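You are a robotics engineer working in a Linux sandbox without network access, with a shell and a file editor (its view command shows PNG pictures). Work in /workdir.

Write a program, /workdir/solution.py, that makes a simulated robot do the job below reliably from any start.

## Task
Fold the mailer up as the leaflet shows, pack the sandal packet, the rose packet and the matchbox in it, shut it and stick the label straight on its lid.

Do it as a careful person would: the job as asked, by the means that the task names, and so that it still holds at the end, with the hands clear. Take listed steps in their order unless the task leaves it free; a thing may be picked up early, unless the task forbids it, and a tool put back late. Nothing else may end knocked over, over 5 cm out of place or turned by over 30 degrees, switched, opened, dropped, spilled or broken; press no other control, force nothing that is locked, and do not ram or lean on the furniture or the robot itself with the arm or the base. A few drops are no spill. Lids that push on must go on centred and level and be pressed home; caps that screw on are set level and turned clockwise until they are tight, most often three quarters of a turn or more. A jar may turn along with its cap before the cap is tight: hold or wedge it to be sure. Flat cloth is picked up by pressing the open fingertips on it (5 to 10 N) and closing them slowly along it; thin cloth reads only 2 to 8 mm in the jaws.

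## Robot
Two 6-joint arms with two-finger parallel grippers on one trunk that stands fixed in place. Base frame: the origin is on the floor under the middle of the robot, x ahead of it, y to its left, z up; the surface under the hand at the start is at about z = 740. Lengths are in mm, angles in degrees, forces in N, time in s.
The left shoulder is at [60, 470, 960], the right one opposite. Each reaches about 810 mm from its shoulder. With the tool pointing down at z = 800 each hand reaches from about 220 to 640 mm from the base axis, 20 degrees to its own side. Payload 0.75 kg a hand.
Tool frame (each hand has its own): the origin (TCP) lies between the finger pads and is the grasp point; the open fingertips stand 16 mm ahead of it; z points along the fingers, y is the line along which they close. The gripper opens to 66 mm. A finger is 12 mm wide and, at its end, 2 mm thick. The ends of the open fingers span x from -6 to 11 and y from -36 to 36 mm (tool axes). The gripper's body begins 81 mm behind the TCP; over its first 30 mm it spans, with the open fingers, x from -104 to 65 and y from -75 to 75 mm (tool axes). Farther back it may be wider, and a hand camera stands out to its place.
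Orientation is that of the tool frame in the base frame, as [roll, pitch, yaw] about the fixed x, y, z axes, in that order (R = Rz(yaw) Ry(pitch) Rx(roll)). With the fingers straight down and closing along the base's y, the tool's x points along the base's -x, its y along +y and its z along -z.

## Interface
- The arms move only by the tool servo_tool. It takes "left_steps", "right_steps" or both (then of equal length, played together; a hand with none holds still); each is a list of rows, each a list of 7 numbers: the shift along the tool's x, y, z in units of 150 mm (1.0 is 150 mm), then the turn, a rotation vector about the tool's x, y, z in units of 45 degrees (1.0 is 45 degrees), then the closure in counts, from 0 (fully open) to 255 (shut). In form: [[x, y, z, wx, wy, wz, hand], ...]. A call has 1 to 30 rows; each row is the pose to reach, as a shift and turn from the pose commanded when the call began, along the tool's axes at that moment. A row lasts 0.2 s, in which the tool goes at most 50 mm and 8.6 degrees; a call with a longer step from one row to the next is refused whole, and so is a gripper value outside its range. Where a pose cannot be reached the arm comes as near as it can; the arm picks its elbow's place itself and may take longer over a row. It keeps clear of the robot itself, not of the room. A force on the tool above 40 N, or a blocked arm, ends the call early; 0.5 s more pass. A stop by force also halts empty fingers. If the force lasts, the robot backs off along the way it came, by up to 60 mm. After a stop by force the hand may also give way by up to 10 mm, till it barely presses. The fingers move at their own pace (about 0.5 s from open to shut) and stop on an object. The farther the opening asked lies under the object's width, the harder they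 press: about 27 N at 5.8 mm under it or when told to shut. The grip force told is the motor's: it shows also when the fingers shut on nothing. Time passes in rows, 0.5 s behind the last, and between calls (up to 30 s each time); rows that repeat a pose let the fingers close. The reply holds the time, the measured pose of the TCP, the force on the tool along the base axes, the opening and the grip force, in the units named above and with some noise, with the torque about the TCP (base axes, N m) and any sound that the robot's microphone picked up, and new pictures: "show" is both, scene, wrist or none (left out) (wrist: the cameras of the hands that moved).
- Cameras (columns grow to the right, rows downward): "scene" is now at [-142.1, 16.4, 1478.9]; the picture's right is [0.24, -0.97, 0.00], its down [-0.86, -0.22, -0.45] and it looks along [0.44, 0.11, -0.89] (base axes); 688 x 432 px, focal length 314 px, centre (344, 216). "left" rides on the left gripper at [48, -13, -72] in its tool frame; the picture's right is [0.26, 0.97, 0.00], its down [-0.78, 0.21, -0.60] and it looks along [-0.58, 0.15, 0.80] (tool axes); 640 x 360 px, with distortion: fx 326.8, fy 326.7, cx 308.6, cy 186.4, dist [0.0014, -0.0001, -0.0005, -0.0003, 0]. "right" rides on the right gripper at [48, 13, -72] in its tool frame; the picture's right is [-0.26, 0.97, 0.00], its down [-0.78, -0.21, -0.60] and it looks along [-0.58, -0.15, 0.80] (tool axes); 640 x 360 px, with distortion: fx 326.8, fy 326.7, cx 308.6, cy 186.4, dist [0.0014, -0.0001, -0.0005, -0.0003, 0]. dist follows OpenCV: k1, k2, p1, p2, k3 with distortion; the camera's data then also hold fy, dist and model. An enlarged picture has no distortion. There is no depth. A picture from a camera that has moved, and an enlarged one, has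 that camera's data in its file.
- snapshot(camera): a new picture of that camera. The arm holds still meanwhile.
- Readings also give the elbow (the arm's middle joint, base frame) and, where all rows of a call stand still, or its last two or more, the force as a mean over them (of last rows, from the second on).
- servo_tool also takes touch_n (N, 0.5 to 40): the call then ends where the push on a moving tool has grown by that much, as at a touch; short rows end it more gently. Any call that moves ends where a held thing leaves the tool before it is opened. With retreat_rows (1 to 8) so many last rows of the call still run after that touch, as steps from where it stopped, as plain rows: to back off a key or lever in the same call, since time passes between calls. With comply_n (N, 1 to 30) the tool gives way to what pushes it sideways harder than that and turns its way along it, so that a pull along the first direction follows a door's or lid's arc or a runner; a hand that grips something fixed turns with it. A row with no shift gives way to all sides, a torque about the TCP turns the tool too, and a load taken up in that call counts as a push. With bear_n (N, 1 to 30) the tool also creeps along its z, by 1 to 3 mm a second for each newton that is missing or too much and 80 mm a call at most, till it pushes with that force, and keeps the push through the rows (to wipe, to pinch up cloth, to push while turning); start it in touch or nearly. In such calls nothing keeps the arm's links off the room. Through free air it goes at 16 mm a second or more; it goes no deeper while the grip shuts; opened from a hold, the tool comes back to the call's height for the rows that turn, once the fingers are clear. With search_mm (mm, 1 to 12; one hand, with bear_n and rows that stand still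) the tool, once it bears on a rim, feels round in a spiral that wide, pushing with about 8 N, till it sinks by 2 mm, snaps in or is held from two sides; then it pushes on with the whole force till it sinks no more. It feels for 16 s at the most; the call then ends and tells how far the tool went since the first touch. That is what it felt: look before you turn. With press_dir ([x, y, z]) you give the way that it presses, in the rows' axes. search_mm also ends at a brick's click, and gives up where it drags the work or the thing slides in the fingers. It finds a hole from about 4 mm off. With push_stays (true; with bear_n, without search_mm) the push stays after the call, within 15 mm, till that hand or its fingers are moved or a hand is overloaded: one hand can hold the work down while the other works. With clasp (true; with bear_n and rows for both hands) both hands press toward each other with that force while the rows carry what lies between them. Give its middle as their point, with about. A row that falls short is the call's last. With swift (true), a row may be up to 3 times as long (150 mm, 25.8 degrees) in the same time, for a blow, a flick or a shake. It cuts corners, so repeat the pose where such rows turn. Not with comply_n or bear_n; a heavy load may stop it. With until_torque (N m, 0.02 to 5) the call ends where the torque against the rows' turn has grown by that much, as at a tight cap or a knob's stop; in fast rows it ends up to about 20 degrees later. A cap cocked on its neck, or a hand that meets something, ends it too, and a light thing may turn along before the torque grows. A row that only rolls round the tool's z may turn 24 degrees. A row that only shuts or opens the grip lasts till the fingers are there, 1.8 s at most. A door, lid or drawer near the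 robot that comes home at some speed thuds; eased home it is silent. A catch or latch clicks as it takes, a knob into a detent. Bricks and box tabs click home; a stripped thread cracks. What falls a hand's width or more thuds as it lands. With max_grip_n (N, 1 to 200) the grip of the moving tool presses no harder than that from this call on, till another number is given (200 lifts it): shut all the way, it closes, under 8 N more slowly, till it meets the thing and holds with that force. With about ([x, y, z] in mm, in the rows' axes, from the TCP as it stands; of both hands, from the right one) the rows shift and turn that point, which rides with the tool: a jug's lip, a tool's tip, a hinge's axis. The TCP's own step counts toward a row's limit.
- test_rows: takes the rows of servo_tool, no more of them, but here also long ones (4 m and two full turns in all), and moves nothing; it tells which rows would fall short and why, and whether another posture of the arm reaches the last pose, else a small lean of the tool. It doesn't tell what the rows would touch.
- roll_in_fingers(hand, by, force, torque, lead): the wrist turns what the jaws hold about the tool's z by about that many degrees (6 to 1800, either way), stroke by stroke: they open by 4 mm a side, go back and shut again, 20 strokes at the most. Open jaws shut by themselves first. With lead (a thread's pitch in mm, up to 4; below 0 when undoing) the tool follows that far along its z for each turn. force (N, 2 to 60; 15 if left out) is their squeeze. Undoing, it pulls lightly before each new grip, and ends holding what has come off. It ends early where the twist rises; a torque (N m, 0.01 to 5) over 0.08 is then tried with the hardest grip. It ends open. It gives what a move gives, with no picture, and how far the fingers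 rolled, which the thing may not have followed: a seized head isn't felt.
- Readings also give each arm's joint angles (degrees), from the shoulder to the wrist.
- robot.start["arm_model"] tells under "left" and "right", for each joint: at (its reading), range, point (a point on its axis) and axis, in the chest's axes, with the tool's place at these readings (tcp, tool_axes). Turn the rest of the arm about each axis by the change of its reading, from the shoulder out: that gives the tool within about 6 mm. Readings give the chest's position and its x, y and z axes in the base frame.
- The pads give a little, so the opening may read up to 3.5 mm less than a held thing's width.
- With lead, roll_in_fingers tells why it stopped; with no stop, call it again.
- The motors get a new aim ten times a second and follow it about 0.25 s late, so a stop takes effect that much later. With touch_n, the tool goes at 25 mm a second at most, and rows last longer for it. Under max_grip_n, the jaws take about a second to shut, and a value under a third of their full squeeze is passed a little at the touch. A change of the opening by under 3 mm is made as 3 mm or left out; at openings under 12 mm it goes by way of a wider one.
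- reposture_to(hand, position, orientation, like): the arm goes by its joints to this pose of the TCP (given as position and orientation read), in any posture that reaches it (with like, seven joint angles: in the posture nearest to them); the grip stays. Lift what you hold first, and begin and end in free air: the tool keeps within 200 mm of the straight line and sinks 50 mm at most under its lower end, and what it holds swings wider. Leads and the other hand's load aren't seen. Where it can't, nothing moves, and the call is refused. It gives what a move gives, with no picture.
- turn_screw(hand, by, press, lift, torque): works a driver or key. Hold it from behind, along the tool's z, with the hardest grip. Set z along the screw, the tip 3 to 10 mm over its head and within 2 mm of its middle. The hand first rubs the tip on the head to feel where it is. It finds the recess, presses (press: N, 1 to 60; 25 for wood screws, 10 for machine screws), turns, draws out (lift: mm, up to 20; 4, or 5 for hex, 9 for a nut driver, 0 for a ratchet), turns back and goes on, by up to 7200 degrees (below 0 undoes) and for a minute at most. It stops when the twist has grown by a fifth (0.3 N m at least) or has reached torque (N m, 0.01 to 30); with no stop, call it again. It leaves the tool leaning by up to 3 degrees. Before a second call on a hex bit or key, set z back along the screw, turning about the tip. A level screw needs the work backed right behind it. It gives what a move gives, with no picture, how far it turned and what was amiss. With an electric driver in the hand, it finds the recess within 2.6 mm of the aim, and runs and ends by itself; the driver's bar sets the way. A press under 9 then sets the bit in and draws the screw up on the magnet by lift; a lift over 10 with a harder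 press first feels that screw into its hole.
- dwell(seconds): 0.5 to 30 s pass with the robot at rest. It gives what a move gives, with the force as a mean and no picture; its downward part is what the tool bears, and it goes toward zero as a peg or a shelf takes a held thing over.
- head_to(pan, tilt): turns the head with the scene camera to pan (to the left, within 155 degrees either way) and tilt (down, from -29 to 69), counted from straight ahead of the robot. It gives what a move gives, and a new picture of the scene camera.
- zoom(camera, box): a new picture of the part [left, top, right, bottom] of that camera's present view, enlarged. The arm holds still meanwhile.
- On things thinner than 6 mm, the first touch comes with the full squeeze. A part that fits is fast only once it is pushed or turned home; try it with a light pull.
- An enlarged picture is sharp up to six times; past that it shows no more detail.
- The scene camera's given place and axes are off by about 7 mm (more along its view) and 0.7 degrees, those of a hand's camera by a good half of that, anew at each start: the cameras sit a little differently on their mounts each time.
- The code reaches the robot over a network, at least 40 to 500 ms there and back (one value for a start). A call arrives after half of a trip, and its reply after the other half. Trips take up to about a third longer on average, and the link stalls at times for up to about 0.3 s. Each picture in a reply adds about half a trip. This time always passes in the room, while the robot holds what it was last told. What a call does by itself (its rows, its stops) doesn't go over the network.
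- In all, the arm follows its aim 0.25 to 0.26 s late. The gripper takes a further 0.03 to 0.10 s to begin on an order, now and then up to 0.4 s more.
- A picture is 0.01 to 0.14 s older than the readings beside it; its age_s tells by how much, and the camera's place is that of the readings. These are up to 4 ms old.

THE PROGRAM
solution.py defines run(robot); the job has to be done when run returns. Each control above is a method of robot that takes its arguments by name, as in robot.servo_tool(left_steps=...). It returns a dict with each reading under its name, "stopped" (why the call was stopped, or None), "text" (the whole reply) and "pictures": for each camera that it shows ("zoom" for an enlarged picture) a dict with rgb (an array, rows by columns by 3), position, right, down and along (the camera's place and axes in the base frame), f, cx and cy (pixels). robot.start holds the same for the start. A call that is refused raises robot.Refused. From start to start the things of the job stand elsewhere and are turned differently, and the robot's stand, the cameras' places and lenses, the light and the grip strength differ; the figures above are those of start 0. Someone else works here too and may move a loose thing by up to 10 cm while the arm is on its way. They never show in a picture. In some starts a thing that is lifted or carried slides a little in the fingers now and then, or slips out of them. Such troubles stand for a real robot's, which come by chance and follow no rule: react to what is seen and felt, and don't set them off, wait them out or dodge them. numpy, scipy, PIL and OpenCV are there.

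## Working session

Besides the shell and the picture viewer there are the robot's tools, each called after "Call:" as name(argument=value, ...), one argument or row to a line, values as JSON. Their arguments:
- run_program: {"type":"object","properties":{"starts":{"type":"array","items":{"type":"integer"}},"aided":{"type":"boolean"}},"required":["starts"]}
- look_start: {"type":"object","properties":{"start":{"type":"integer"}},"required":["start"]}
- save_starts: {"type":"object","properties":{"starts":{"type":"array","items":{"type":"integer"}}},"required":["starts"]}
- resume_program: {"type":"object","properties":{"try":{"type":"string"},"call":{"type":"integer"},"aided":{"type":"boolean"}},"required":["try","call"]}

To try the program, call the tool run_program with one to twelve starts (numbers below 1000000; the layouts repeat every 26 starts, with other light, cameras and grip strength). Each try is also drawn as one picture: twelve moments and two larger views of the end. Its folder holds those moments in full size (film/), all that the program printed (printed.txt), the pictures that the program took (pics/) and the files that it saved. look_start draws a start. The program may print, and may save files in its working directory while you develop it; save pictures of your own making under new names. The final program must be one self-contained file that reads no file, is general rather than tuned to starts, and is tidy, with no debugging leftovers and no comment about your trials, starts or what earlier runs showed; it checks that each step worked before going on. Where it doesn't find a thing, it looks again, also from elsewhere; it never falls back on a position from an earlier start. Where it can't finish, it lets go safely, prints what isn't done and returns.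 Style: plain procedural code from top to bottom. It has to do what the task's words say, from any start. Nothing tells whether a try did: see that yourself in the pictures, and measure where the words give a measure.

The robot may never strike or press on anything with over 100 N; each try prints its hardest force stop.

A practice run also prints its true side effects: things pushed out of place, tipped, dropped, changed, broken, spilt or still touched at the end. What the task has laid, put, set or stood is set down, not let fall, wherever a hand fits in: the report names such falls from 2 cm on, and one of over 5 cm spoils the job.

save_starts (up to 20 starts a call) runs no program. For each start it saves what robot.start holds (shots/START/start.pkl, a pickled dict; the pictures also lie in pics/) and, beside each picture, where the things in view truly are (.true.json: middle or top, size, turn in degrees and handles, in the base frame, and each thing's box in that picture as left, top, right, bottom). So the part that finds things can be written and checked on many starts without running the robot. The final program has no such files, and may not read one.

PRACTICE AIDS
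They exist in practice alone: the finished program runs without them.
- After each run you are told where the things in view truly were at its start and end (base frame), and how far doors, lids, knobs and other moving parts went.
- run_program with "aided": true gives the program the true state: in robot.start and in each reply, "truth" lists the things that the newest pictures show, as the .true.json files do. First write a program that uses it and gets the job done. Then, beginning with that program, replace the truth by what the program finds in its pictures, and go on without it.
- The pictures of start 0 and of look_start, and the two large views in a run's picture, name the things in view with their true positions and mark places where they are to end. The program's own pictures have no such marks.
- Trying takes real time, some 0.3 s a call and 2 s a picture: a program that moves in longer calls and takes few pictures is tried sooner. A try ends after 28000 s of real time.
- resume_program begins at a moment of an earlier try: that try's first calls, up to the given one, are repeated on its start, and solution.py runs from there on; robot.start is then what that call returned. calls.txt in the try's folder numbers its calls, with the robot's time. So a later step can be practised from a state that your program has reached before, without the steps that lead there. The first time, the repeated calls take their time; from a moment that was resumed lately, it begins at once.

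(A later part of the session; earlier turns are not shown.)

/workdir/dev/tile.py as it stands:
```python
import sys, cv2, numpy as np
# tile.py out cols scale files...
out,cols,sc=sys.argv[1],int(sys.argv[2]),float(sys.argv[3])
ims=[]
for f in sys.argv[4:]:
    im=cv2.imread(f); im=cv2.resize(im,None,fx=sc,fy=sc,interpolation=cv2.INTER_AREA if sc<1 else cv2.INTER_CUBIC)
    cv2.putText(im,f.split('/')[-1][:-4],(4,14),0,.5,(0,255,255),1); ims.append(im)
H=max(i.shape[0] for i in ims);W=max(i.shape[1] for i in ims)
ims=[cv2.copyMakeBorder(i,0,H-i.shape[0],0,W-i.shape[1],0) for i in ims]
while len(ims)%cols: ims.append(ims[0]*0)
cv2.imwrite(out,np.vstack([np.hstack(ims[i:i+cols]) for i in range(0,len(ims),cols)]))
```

View /workdir/view/a.png

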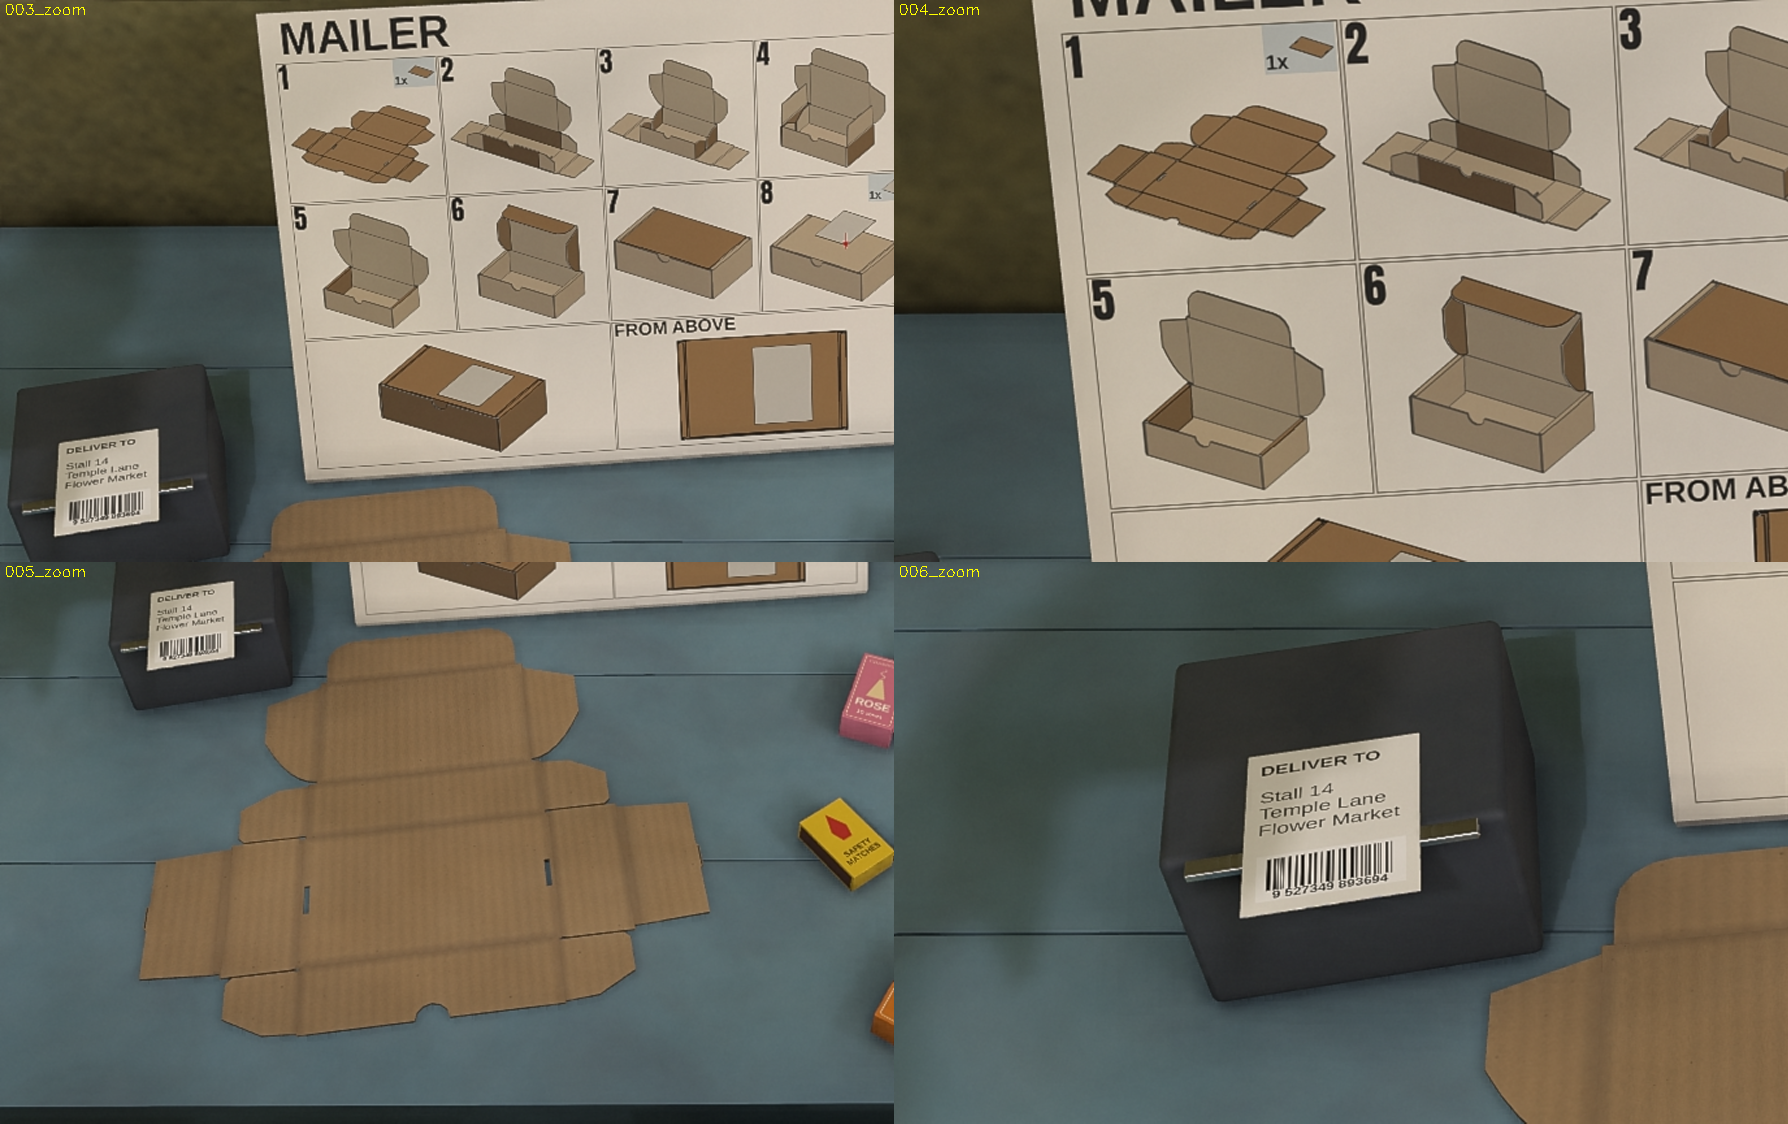

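View /workdir/view/b.png

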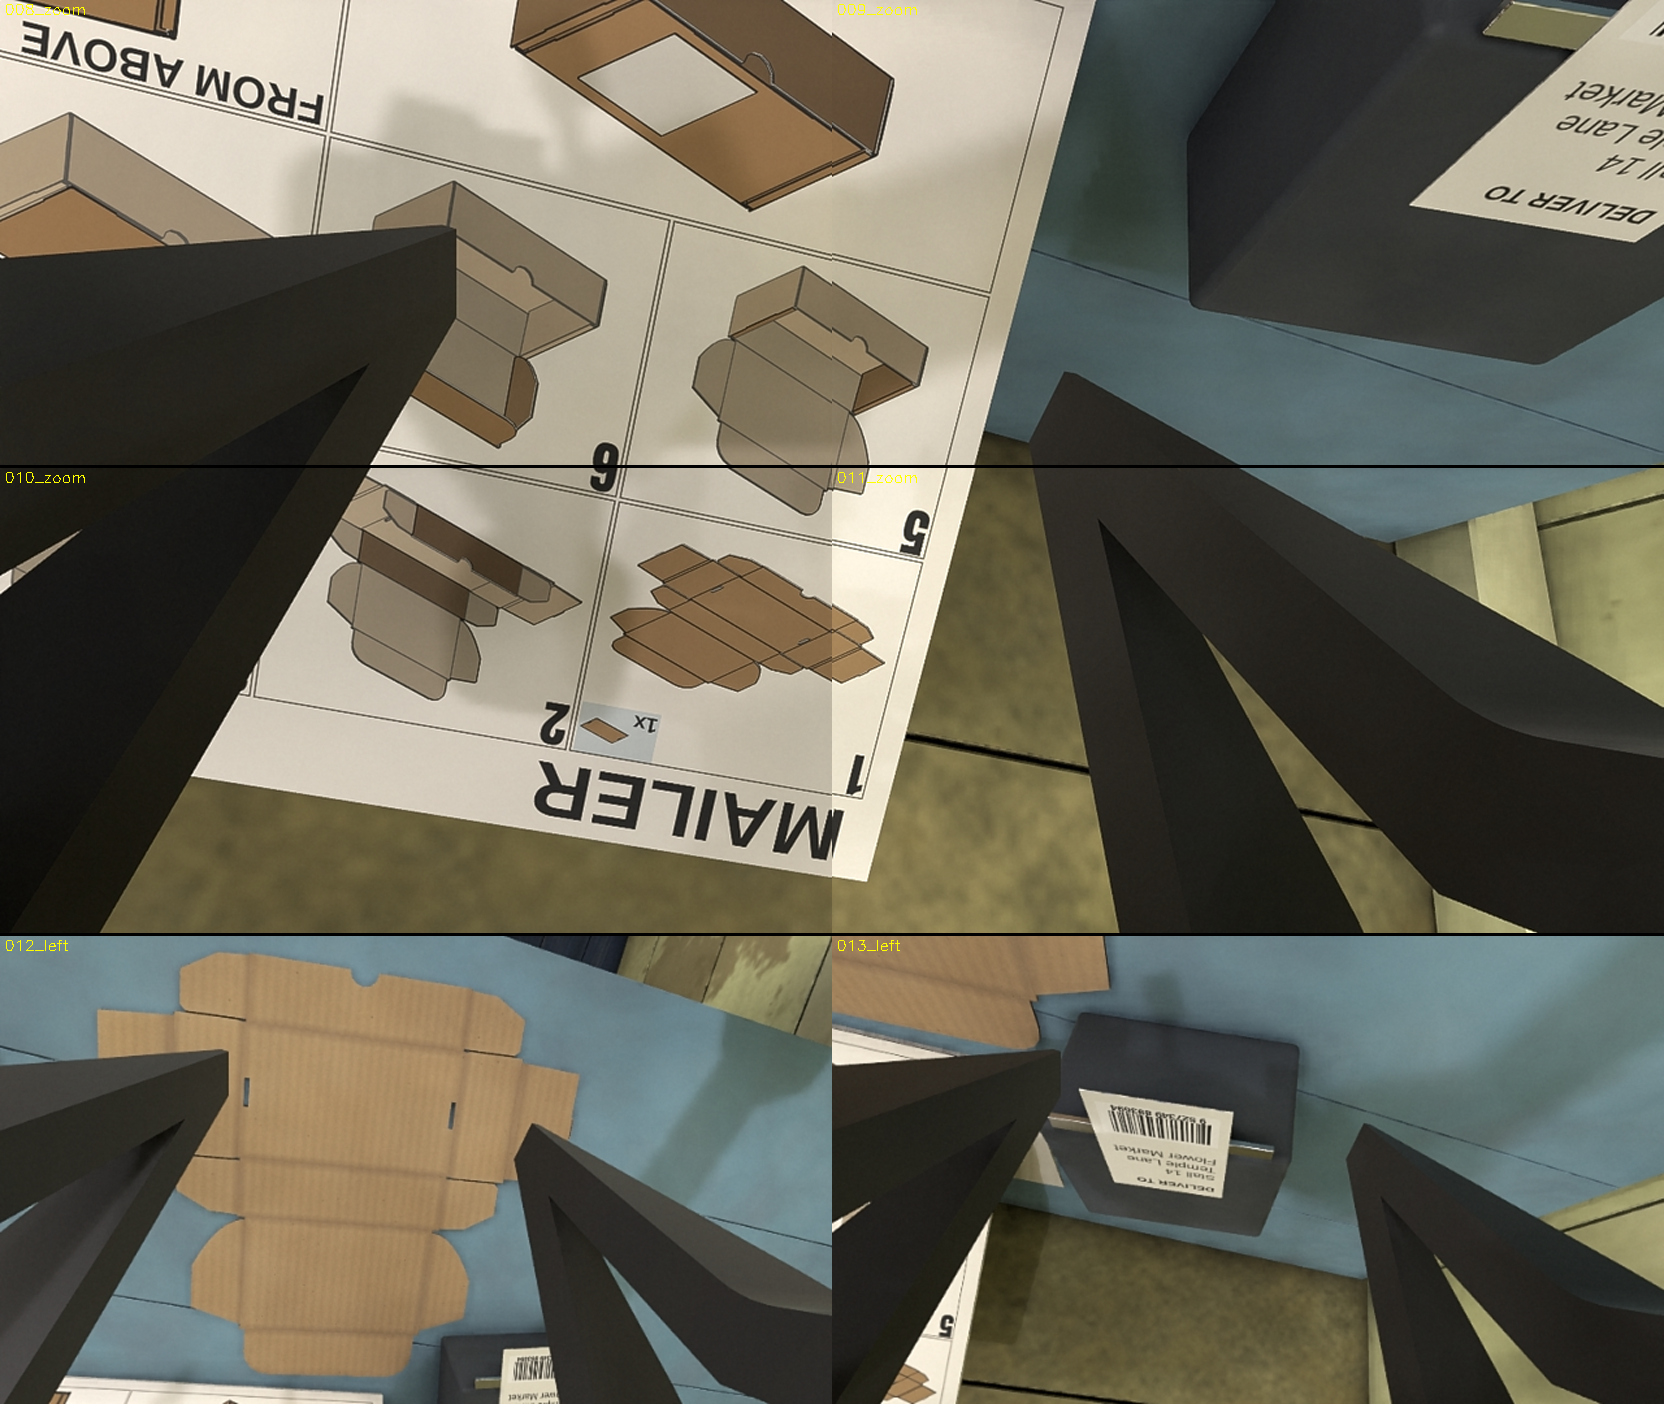

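```bash
cd /workdir && cat > dev/geom.py <<'E'
import json, numpy as np, collections
A=collections.defaultdict(lambda: collections.defaultdict(list))
for s in range(26):
    T={}
    for c in ['scene','left','right']:
        for t in json.load(open(f'shots/{s}/pics/000_{c}.true.json'))['things']: T[t['name']]=t
    m=T['mailer']; c=np.array(m['centre']); a=np.radians(m['yaw'])
    R=np.array([[np.cos(a),-np.sin(a),0],[np.sin(a),np.cos(a),0],[0,0,1]])
    for n,t in T.items():
        if n.startswith('mailer'):
            for k in ('centre','top','pivot'):
                if k in t: A[n][k].append(R.T@(np.array(t[k])-c))
            if 'handles' in t: A[n]['h'].append(R.T@(np.array(t['handles'][0])-c))
            if 'axis' in t: A[n]['axis'].append(R.T@np.array(t['axis']))
for n in sorted(A):
    print(n,{k:(np.round(np.mean(v,0),1).tolist(),len(v)) for k,v in A[n].items()})
for s in range(26):
    for c in ['scene','left','right']:
        for t in json.load(open(f'shots/{s}/pics/000_{c}.true.json'))['things']:
            if t['name'] in('label feeder',) and s<6: print(t)
E
python3 dev/geom.py; head -c 600 runs/003_start9/printed.txt
```

```text
mailer {'centre': ([0.0, 0.0, 0.0], 26)}
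mailer back wall {'centre': ([0.1, 74.9, 0.0], 14), 'pivot': ([0.1, 51.0, 0.0], 14), 'axis': ([1.0, -0.0, 0.0], 14)}
mailer front wall {'centre': ([-0.0, -74.6, 0.0], 14), 'pivot': ([0.0, -51.2, 0.0], 14), 'axis': ([-1.0, 0.0, 0.0], 14)}
mailer inside {'top': ([-0.0, 3.9, 1.0], 26)}
mailer left back ear {'centre': ([-105.3, 73.5, 0.0], 19), 'pivot': ([-83.3, 75.6, 0.0], 19), 'h': ([-122.3, 69.7, 0.0], 19), 'axis': ([0.0, 1.0, 0.0], 19)}
mailer left front ear {'centre': ([-105.4, -73.3, 0.0], 19), 'pivot': ([-83.4, -75.4, 0.0], 19), 'h': ([-122.4, -69.4, 0.0], 19), 'axis': ([0.0, 1.0, 0.0], 19)}
mailer left inner wall {'centre': ([-162.1, 0.3, 0.0], 20), 'pivot': ([-138.8, 0.4, 0.0], 20), 'h': ([-177.9, 0.4, 0.0], 20), 'axis': ([0.0, 1.0, 0.0], 20)}
mailer left lid wing {'centre': ([-95.1, 150.5, 0.0], 7), 'pivot': ([-77.6, 147.7, 0.0], 7), 'h': ([-109.4, 161.9, 0.0], 7), 'axis': ([-0.0, 1.0, 0.0], 7)}
mailer left outer wall {'centre': ([-110.0, 0.2, 0.0], 21), 'pivot': ([-85.8, 0.2, 0.0], 21), 'axis': ([0.0, 1.0, 0.0], 21)}
mailer left wall top {'centre': ([-136.2, 0.2, 0.0], 21), 'pivot': ([-133.8, 0.3, 0.0], 21), 'axis': ([0.0, 1.0, 0.0], 21)}
mailer lid {'centre': ([0.4, 148.7, 0.0], 4), 'pivot': ([0.3, 99.1, 0.0], 4), 'axis': ([1.0, -0.0, 0.0], 4)}
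mailer right back ear {'centre': ([105.6, 73.0, 0.0], 7), 'pivot': ([83.7, 75.5, 0.0], 7), 'h': ([122.5, 69.1, 0.0], 7), 'axis': ([-0.0, -1.0, 0.0], 7)}
mailer right front ear {'centre': ([105.1, -73.3, 0.0], 14), 'pivot': ([83.3, -75.4, 0.0], 14), 'h': ([122.4, -69.5, 0.0], 14), 'axis': ([-0.0, -1.0, 0.0], 14)}
mailer right inner wall {'centre': ([161.9, -0.1, 0.0], 19), 'pivot': ([138.6, -0.1, 0.0], 19), 'h': ([177.8, -0.1, 0.0], 19), 'axis': ([-0.0, -1.0, 0.0], 19)}
mailer right lid wing {'centre': ([95.4, 150.5, 0.0], 4), 'pivot': ([78.2, 147.9, 0.0], 4), 'h': ([109.9, 161.6, 0.0], 4), 'axis': ([-0.0, -1.0, 0.0], 4)}
mailer right outer wall {'centre': ([109.9, 0.0, 0.0], 16), 'pivot': ([85.7, -0.0, 0.0], 16), 'axis': ([-0.0, -1.0, 0.0], 16)}
mailer right wall top {'centre': ([136.3, 0.1, 0.0], 16), 'pivot': ([133.8, 0.0, 0.0], 16), 'axis': ([-0.0, -1.0, 0.0], 16)}
mailer tuck flap {'centre': ([1.7, 219.2, 0.0], 2), 'pivot': ([1.5, 198.0, 0.0], 2), 'h': ([1.7, 232.7, 0.0], 2), 'axis': ([1.0, -0.0, 0.0], 2)}
{'name': 'label feeder', 'centre': [432.0, 274.0, 777.0], 'size': [120.0, 118.0, 75.0], 'yaw': -100.0, 'tilt': 0, 'foot_top_z': [740.0, 815.0], 'box': [208, 174, 271, 227]}
{'name': 'label feeder', 'centre': [432.0, 274.0, 777.0], 'size': [120.0, 118.0, 75.0], 'yaw': -100.0, 'tilt': 0, 'foot_top_z': [740.0, 815.0], 'box': [352, 84, 525, 217]}
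{'name': 'label feeder', 'centre': [432.0, 274.0, 777.0], 'size': [120.0, 118.0, 75.0], 'yaw': -100.0, 'tilt': 0, 'foot_top_z': [740.0, 815.0]}
[{"name": "mailer", "centre": [399.0, 142.0, 741.0], "size": [171.0, 102.0, 2.0], "yaw": -82.0, "tilt": 0, "foot_top_z": [740.0, 742.0]}, {"name": "sandal packet", "centre": [310.0, -178.0, 751.0], "size": [38.0, 70.0, 22.0], "yaw": -123.0, "tilt": 0, "foot_top_z": [740.0, 762.0]}, {"name": "mailer 
clock: 2.3
left_position: [301.6, 399.2, 1050.2]
left_orientation: [-179.5, 0.1, -179.8]
left_wrist_force: [6.6, -2.3, 1.3]
left_ft_torque: [-0.01, -0.29, 0.02]
left_opening: 65.9
left_grasp_force: 0.0
left_joint angles: [16.0, -20.4, 0.0, 112.7, 0.4, 87.5, 16.1]
left_elbow: [13.2, 482.9, 1262.0]
r
```

View /workdir/runs/003_start9/film.png

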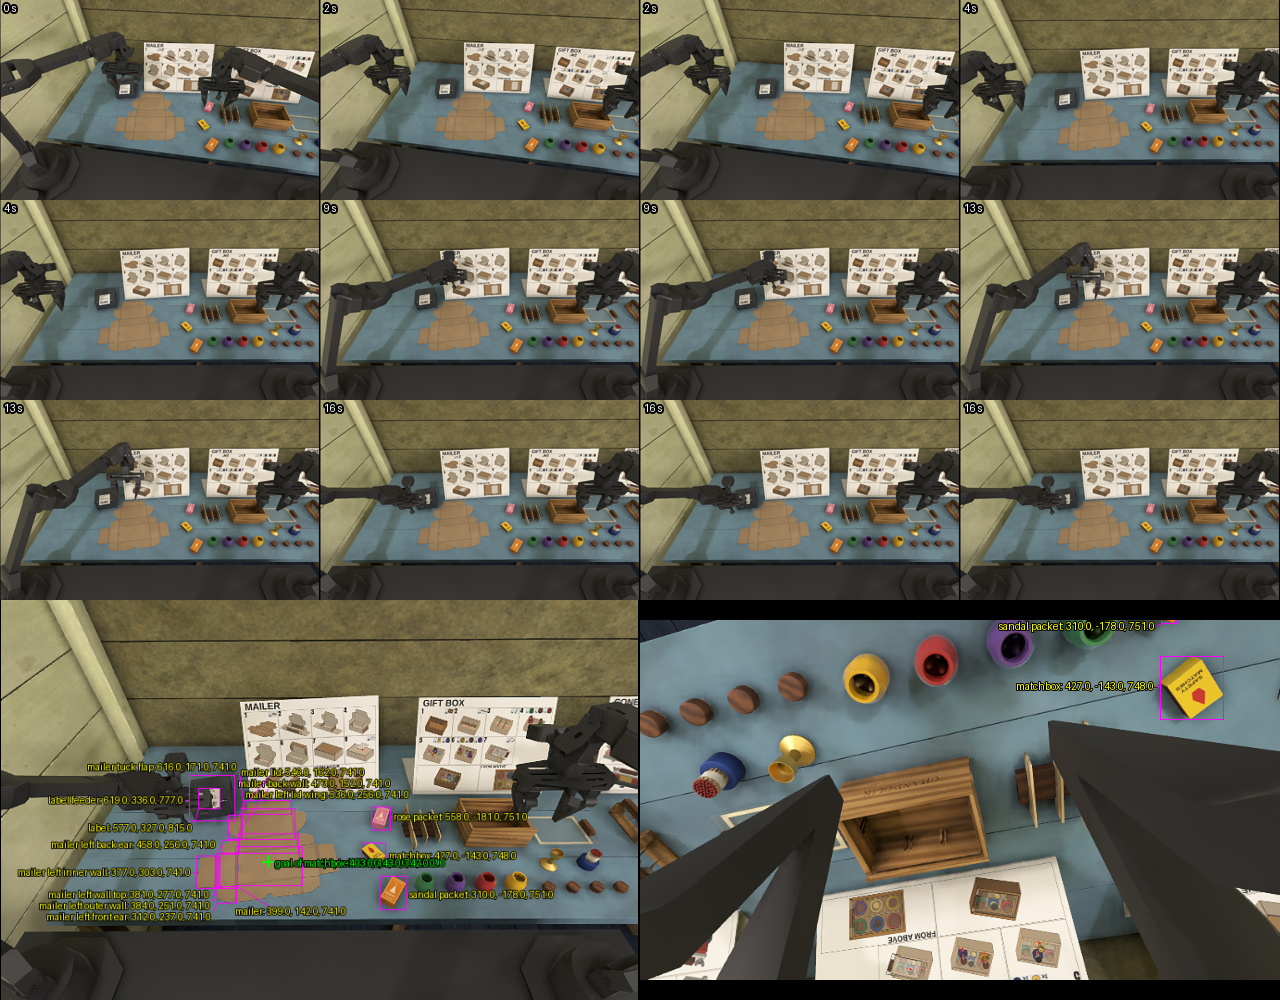

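```bash
cd /workdir
cat > dev/rect.py <<'E'
import json, numpy as np, cv2, sys
def load(f):
    c=json.load(open(f+'.json')); c={k:np.array(v) if isinstance(v,list) else v for k,v in c.items()}; c['rgb']=cv2.imread(f+'.png')[:,:,::-1].copy(); return c
def proj(c,P):
    d=P-c['position']; z=d@c['along']; return np.stack([c['cx']+c['f']*(d@c['right'])/z,c['cy']+c['f']*(d@c['down'])/z],-1)
def rect(c,cen,yaw,z,xr,yr,k):
    a=np.radians(yaw); X,Y=np.meshgrid(np.arange(xr[0],xr[1],1/k),np.arange(yr[1],yr[0],-1/k))
    P=np.stack([cen[0]+X*np.cos(a)-Y*np.sin(a),cen[1]+X*np.sin(a)+Y*np.cos(a),X*0+z],-1)
    uv=proj(c,P).astype(np.float32)
    return cv2.remap(c['rgb'],uv[...,0],uv[...,1],cv2.INTER_CUBIC)
E
cat > solution.py <<'E'
import numpy as np, json, pickle, time
from scipy.spatial.transform import Rotation as Rot
def run(robot):
    s=robot.start
    def pose(r,h): return np.array(r[h+'_position']), Rot.from_euler('xyz',r[h+'_orientation'],degrees=True).as_matrix()
    cmd={h:pose(s,h) for h in ('left','right')}
    def go(t,g=0,show='none'):
        n=1
        for h,(p,R) in t.items():
            p0,R0=cmd[h]
            n=max(n,int(np.linalg.norm(p-p0)/35)+1,int(np.degrees(Rot.from_matrix(R0.T@R).magnitude())/7)+1)
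        a={}
        for h,(p,R) in t.items():
            p0,R0=cmd[h]
            d=R0.T@(p-p0)/150; w=np.degrees(Rot.from_matrix(R0.T@R).as_rotvec())/45
            a[h+'_steps']=[list(d*min(k,n)/n)+list(w*min(k,n)/n)+[g] for k in range(1,n+3)]
            cmd[h]=(p,R)
        r=robot.servo_tool(show=show,**a); return r
    D=np.diag([-1.,1,-1])
    go({'left':(np.array([300,400,1050.]),D),'right':(np.array([300,-400,1050.]),D)})
    r=robot.head_to(pan=10,tilt=50)
    def proj(p,c):
        d=np.array(p)-c['position']; z=d@c['along']; return c['cx']+c['f']*(d@c['right'])/z, c['cy']+c['f']*(d@c['down'])/z
    c=r['pictures']['scene']
    for p,w in (([430,140,740],100),([350,50,740],58),([330,220,740],58),([540,160,740],58)):
        u,v=proj(p,c)
        z=robot.zoom(camera='scene',box=[int(u-w),int(v-w*.63),int(u+w),int(v+w*.63)])
    # hand side views for the finger shape
    for R,g in ((D,0),(D,255),(Rot.from_euler('z',90,degrees=True).as_matrix()@D,255)):
        for tilt in (40,):
            RR=Rot.from_euler('y',tilt,degrees=True).as_matrix()@R
            r=go({'left':(np.array([330,130,860.]),RR)},g,'wrist')
            print(r['text'])
            u,v=proj(pose(r,'left')[0]-RR[:,2]*20,c); w=40
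            robot.zoom(camera='scene',box=[int(u-w),int(v-w*.63),int(u+w),int(v+w*.63)])
            u,v=proj(pose(r,'left')[0]-RR[:,2]*80,c); w=110
            robot.zoom(camera='scene',box=[int(u-w),int(v-w*.63),int(u+w),int(v+w*.63)])
E
```

```text
(no output)
```

Call:
run_program(
  starts=[9],
)

```text
start 9: the program ran to its end; ended at 17 s after 15 calls; force stops 0; side effects: none; picture: runs/004_start9/film.png
truly, at the start (base frame, mm): mailer middle [399.0, 142.0, 741.0], turned -82.0 degrees; sandal packet middle [310.0, -178.0, 751.0], turned -123.0 degrees; mailer inside top [403.0, 143.0, 742.0], turned -82.0 degrees; rose packet middle [558.0, -181.0, 751.0], turned -111.0 degrees; matchbox middle [427.0, -143.0, 748.0], turned -55.0 degrees; label middle [577.0, 327.0, 815.0], turned -78.0 degrees; mailer left outer wall middle [384.0, 251.0, 741.0], turned to -0.0 degrees (shut 90.0, open 0.0); green pot middle [330.0, -260.0, 762.0], turned -90.0 degrees; mailer left front ear middle [312.0, 237.0, 741.0], turned to -0.0 degrees (shut 90.0, open 0.0); mailer left wall top middle [381.0, 277.0, 741.0], turned to -0.0 degrees (shut 90.0, open 0.0); mailer left inner wall middle [377.0, 303.0, 741.0], turned to 0.0 degrees (shut 90.0, open 0.0); mailer front wall middle [325.0, 132.0, 741.0], turned to 0.0 degrees (shut 90.0, open 0.0); mailer left back ear middle [458.0, 256.0, 741.0], turned to 0.0 degrees (shut 90.0, open 0.0); mailer right inner wall middle [420.0, -18.0, 741.0], turned to 0.0 degrees (shut 90.0, open 0.0); mailer back wall middle [473.0, 152.0, 741.0], turned to -0.0 degrees (shut 90.0, open 0.0); mailer right front ear middle [340.0, 28.0, 741.0], turned to -0.0 degrees (shut 90.0, open 0.0)
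truly, at the end (base frame, mm): mailer middle [399.0, 142.0, 741.0], turned -82.0 degrees; sandal packet middle [310.0, -178.0, 751.0], turned -123.0 degrees; rose packet middle [558.0, -181.0, 751.0], turned -111.0 degrees; matchbox middle [427.0, -143.0, 748.0], turned -55.0 degrees; label middle [577.0, 327.0, 815.0], turned -78.0 degrees; mailer front wall middle [325.0, 132.0, 741.0], turned to 0.0 degrees (shut 90.0, open 0.0); mailer right front ear middle [340.0, 28.0, 741.0], turned to -0.0 degrees (shut 90.0, open 0.0); mailer left front ear middle [312.0, 237.0, 741.0], turned to -0.0 degrees (shut 90.0, open 0.0); mailer right outer wall middle [413.0, 33.0, 741.0], turned to -0.0 degrees (shut 90.0, open 0.0); mailer left outer wall middle [384.0, 251.0, 741.0], turned to -0.0 degrees (shut 90.0, open 0.0); mailer back wall middle [473.0, 152.0, 741.0], turned to -0.0 degrees (shut 90.0, open 0.0); mailer right wall top middle [417.0, 7.0, 741.0], turned to -0.0 degrees (shut 90.0, open 0.0); mailer left wall top middle [381.0, 277.0, 741.0], turned to -0.0 degrees (shut 90.0, open 0.0); mailer right back ear middle [485.0, 48.0, 741.0], turned to 0.0 degrees (shut 90.0, open 0.0); mailer right inner wall middle [420.0, -18.0, 741.0], turned to 0.0 degrees (shut 90.0, open 0.0); mailer left back ear middle [458.0, 256.0, 741.0], turned to 0.0 degrees (shut 90.0, open 0.0)
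truly, parts that move: mailer left outer wall turns from 90 (shut) to 0 (open) degrees: -0 at the start, -0 to -0 on the way, -0 at the end; mailer left front ear turns from 90 (shut) to 0 (open) degrees: -0 at the start, -0 to -0 on the way, -0 at the end; mailer left wall top turns from 90 (shut) to 0 (open) degrees: -0 at the start, -0 to -0 on the way, -0 at the end; mailer left inner wall turns from 90 (shut) to 0 (open) degrees: 0 at the start, 0 to 0 on the way, 0 at the end; mailer front wall turns from 90 (shut) to 0 (open) degrees: 0 at the start, 0 to 0 on the way, 0 at the end; mailer left back ear turns from 90 (shut) to 0 (open) degrees: 0 at the start, 0 to 0 on the way, 0 at the end; mailer right inner wall turns from 90 (shut) to 0 (open) degrees: 0 at the start, 0 to 0 on the way, 0 at the end; mailer back wall turns from 90 (shut) to 0 (open) degrees: -0 at the start, -0 to -0 on the way, -0 at the end
39.6, -179.7]
left_wrist_force: [-9.5, 8.0, 1.2]
left_mean force: [-8.02, 6.59, 0.59]
left_ft_torque: [-0.02, -0.28, 0.07]
left_opening: 65.9
left_grasp_force: 0.1
left_joint angles: [40.5, 43.3, 0.0, 70.9, 24.5, 97.4, 36.8]
left_elbow: [249.1, 308.0, 1138.0]
right_position: [300.1, -399.2, 1047.9]
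right_orientation: [179.4, -0.1, 179.9]
right_wrist_force: [5.2, 2.2, 3.0]
right_mean force: [5.79, 2.44, 2.88]
right_ft_torque: [-0.08, 0.13, 0.01]
right_opening: 65.9
right_grasp_force: 0.1
right_joint angles: [15.9, -20.5, 0.0, 113.2, 0.6, 87.3, 16.0]
right_elbow: [13.0, -483.8, 1262.0]
left joints allow a turn about the tool's z of: [210.0, -130.0]
chest position: [-0.2, 0.0, 959.8]
chest axes: [[1.0, 0.0, 0.0], [0.0, 1.0, 0.0], [0.0, 0.0, 1.0]]
head pan, tilt: [10.1, 49.9]
clock: 11.6
left_position: [330.2, 131.4, 861.1]
left_orientation: [179.8, -39.7, -179.9]
left_wrist_force: [-2.5, 2.4, 1.6]
left_mean force: [-4.91, 4.0, 1.68]
left_ft_torque: [0.16, 0.22, -0.09]
left_opening: 0.0
left_grasp_force: 21.4
left_joint angles: [40.5, 43.3, 0.0, 70.8, 24.6, 97.6, 36.7]
left_elbow: [249.9, 307.9, 1137.0]
right_position: [299.9, -399.2, 1047.8]
right_orientation: [179.4, -0.1, 179.9]
right_wrist_force: [5.1, 1.5, 0.9]
right_mean force: [5.43, 1.84, 2.26]
right_ft_torque: [-0.08, 0.08, -0.02]
right_opening: 65.9
right_grasp_force: 0.0
right_joint angles: [15.9, -20.5, 0.0, 113.3, 0.6, 87.3, 15.9]
right_elbow: [13.0, -483.8, 1262.0]
left joints allow a turn about the tool's z of: [210.0, -130.0]
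chest position: [-0.2, 0.0, 959.8]
chest axes: [[1.0, 0.0, 0.0], [0.0, 1.0, 0.0], [0.0, 0.0, 1.0]]
head pan, tilt: [10.1, 49.9]
clock: 16.3
left_position: [331.4, 130.1, 861.5]
left_orientation: [140.4, -0.3, -90.4]
left_wrist_force: [-0.2, -0.7, 2.2]
left_mean force: [0.33, 0.05, 1.97]
left_ft_torque: [0.15, 0.1, -0.14]
left_opening: 0.0
left_grasp_force: 21.0
left_joint angles: [40.5, 43.4, 0.0, 70.5, 24.7, 97.5, 126.2]
left_elbow: [249.9, 307.9, 1137.0]
right_position: [299.7, -399.3, 1047.8]
right_orientation: [179.4, -0.1, 179.9]
right_wrist_force: [1.3, 1.1, -0.5]
right_mean force: [1.92, 0.95, -0.51]
right_ft_torque: [-0.08, -0.05, -0.03]
right_opening: 65.9
right_grasp_force: 0.0
right_joint angles: [15.9, -20.6, 0.0, 113.3, 0.6, 87.3, 15.9]
right_elbow: [11.9, -483.9, 1262.2]
left joints allow a turn about the tool's z of: [300.0, -40.0]
chest position: [-0.2, 0.0, 959.8]
chest axes: [[1.0, 0.0, 0.0], [0.0, 1.0, 0.0], [0.0, 0.0, 1.0]]
head pan, tilt: [10.1, 49.9]
```

```bash
cd /workdir; ls runs/004*/pics | grep png | tr '\n' ' '
```

```text
000_left.png 000_right.png 000_scene.png 002_scene.png 003_zoom.png 004_zoom.png 005_zoom.png 006_zoom.png 007_left.png 008_zoom.png 010_zoom.png 011_left.png 012_zoom.png 013_zoom.png 014_left.png 016_zoom.png 017_zoom.png 
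```

```bash
cd /workdir && python3 - <<'E'
import sys; sys.path.insert(0,'dev')
from rect import *
c=load('runs/004_start9/pics/003_zoom')
im=rect(c,[399,142],-82,741.5,(-215,215),(-125,265),3)
cv2.imwrite('view/a.png',im[:,:,::-1])
E
cd runs/004_start9/pics; python3 /workdir/dev/tile.py /workdir/view/b.png 3 0.95 007_left.png 008_zoom.png 010_zoom.png 011_left.png 012_zoom.png 013_zoom.png 014_left.png 016_zoom.png 017_zoom.png
```

```text
(no output)
```

View /workdir/view/a.png

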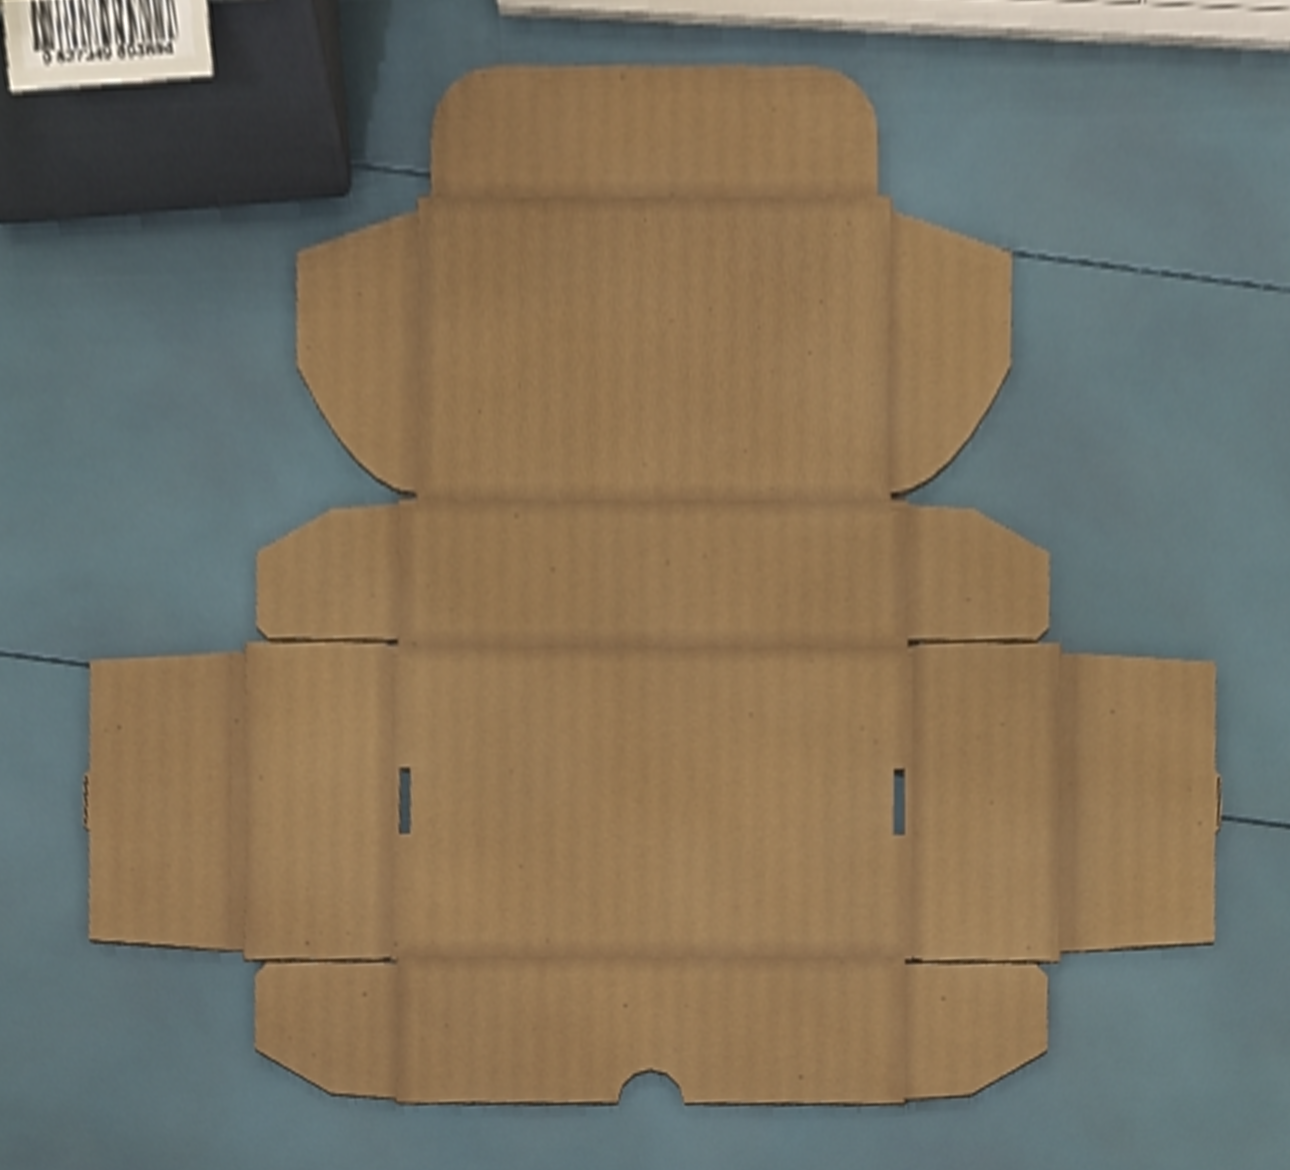

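View /workdir/view/b.png

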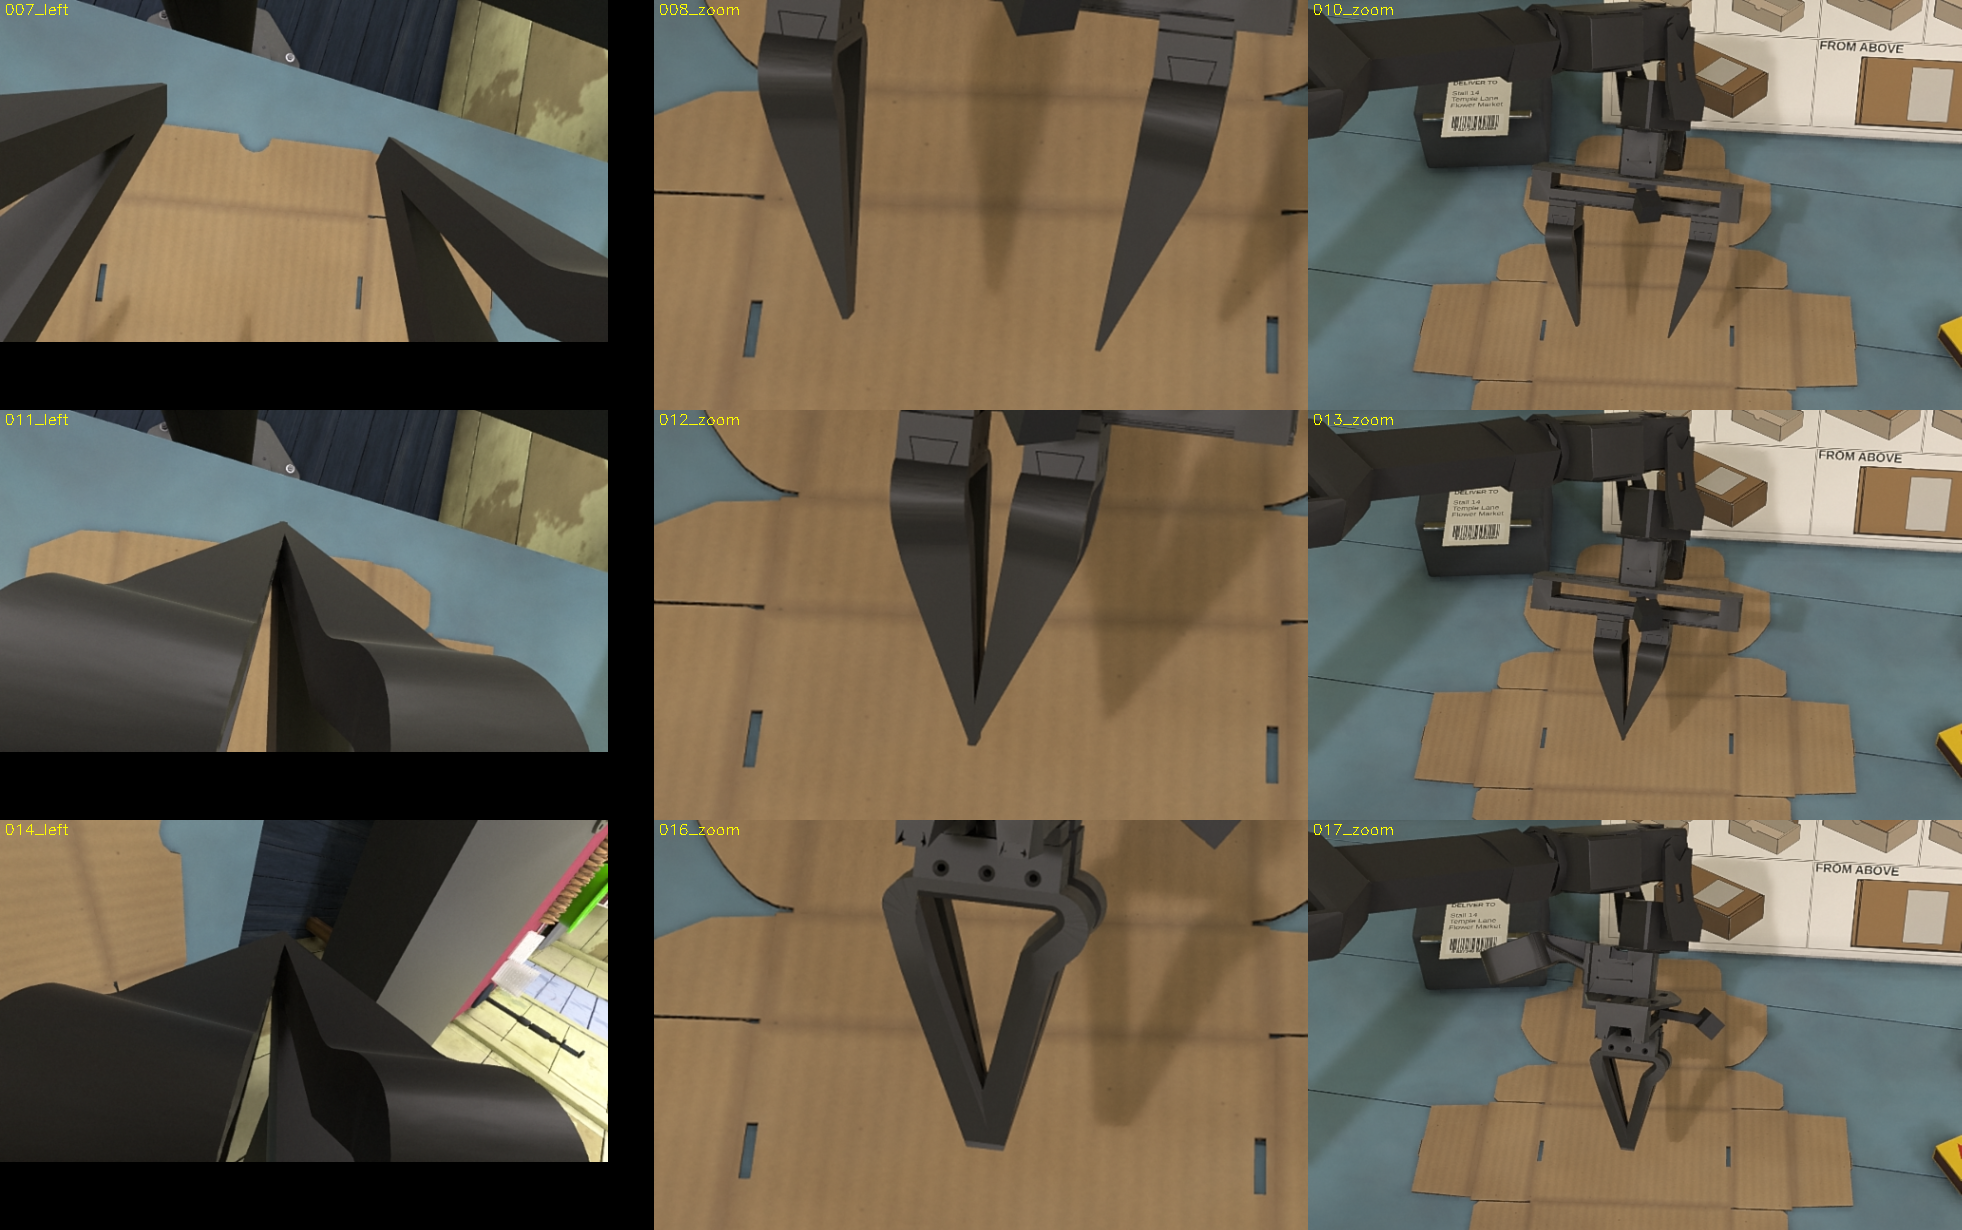

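```bash
cd /workdir
cat > solution.py <<'E'
import numpy as np, json, pickle, time, os
from scipy.spatial.transform import Rotation as Rot
def run(robot):
    s=robot.start
    log=[s]
    def pose(r,h): return np.array(r[h+'_position']), Rot.from_euler('xyz',r[h+'_orientation'],degrees=True).as_matrix()
    cmd={h:pose(s,h) for h in ('left','right')}
    def go(t,g=0,show='none'):
        n=1
        for h,(p,R) in t.items():
            p0,R0=cmd[h]
            n=max(n,int(np.linalg.norm(p-p0)/35)+1,int(np.degrees(Rot.from_matrix(R0.T@R).magnitude())/7)+1)
        a={}
        for h,(p,R) in t.items():
            p0,R0=cmd[h]
            d=R0.T@(p-p0)/150; w=np.degrees(Rot.from_matrix(R0.T@R).as_rotvec())/45
            a[h+'_steps']=[list(d*min(k,n)/n)+list(w*min(k,n)/n)+[g] for k in range(1,n+3)]
            cmd[h]=(p,R)
        r=robot.servo_tool(show=show,**a); r['cmd']=dict(cmd); log.append(r); return r
    D=np.diag([-1.,1,-1])
    home={'left':(np.array([300,400,1050.]),D),'right':(np.array([300,-400,1050.]),D)}
    go(home)
    r=robot.head_to(pan=0,tilt=50); log.append(r)
    def proj(p,c):
        d=np.array(p)-c['position']; z=d@c['along']; return c['cx']+c['f']*(d@c['right'])/z, c['cy']+c['f']*(d@c['down'])/z
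    c=r['pictures']['scene']
    m=[t for t in s['truth'] if t['name']=='mailer'][0]; M=np.array(m['centre'])
    u,v=proj(M+[50,0,0],c); w=100
    log.append(robot.zoom(camera='scene',box=[int(u-w),int(v-w*.63),int(u+w),int(v+w*.63)]))
    rng=np.random.default_rng(1)
    for h,sg in (('left',1),('right',-1)):
        k=0
        while k<22:
            az=rng.uniform(-120,120)-sg*30
            tl=np.array([rng.uniform(-45,20),rng.uniform(-25,25),0])
            out=M[:2]-[60,470*sg]; out/=np.linalg.norm(out)
            R=Rot.from_rotvec(np.radians(tl[0]*np.array([-out[1],out[0],0])+tl[1]*np.array([out[0],out[1],0]))).as_matrix()@Rot.from_euler('z',az,degrees=True).as_matrix()@D
            look=R@np.array([-.58,.15*sg,.8]); 
            if look[2]>-.6: continue
            cam=M+[60,0,0]+np.r_[rng.uniform(-40,40,2),0]-look*rng.uniform(230,300)
            p=cam-R@[48,-13*sg,-72]
            if p[2]<830 or np.linalg.norm(p-R[:,2]*200-[60,470*sg,960])>590: continue
            r=go({h:(p,R)},0,'wrist'); k+=1
            if k%2==0:
                u,v=proj(pose(r,h)[0],c); w=58
                log.append(robot.zoom(camera='scene',box=[int(u-w),int(v-w*.63),int(u+w),int(v+w*.63)]))
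        go({h:home[h]},255,'wrist')
    pickle.dump(log,open('log.pkl','wb')); print(os.getcwd())
E
```

```text
(no output)
```

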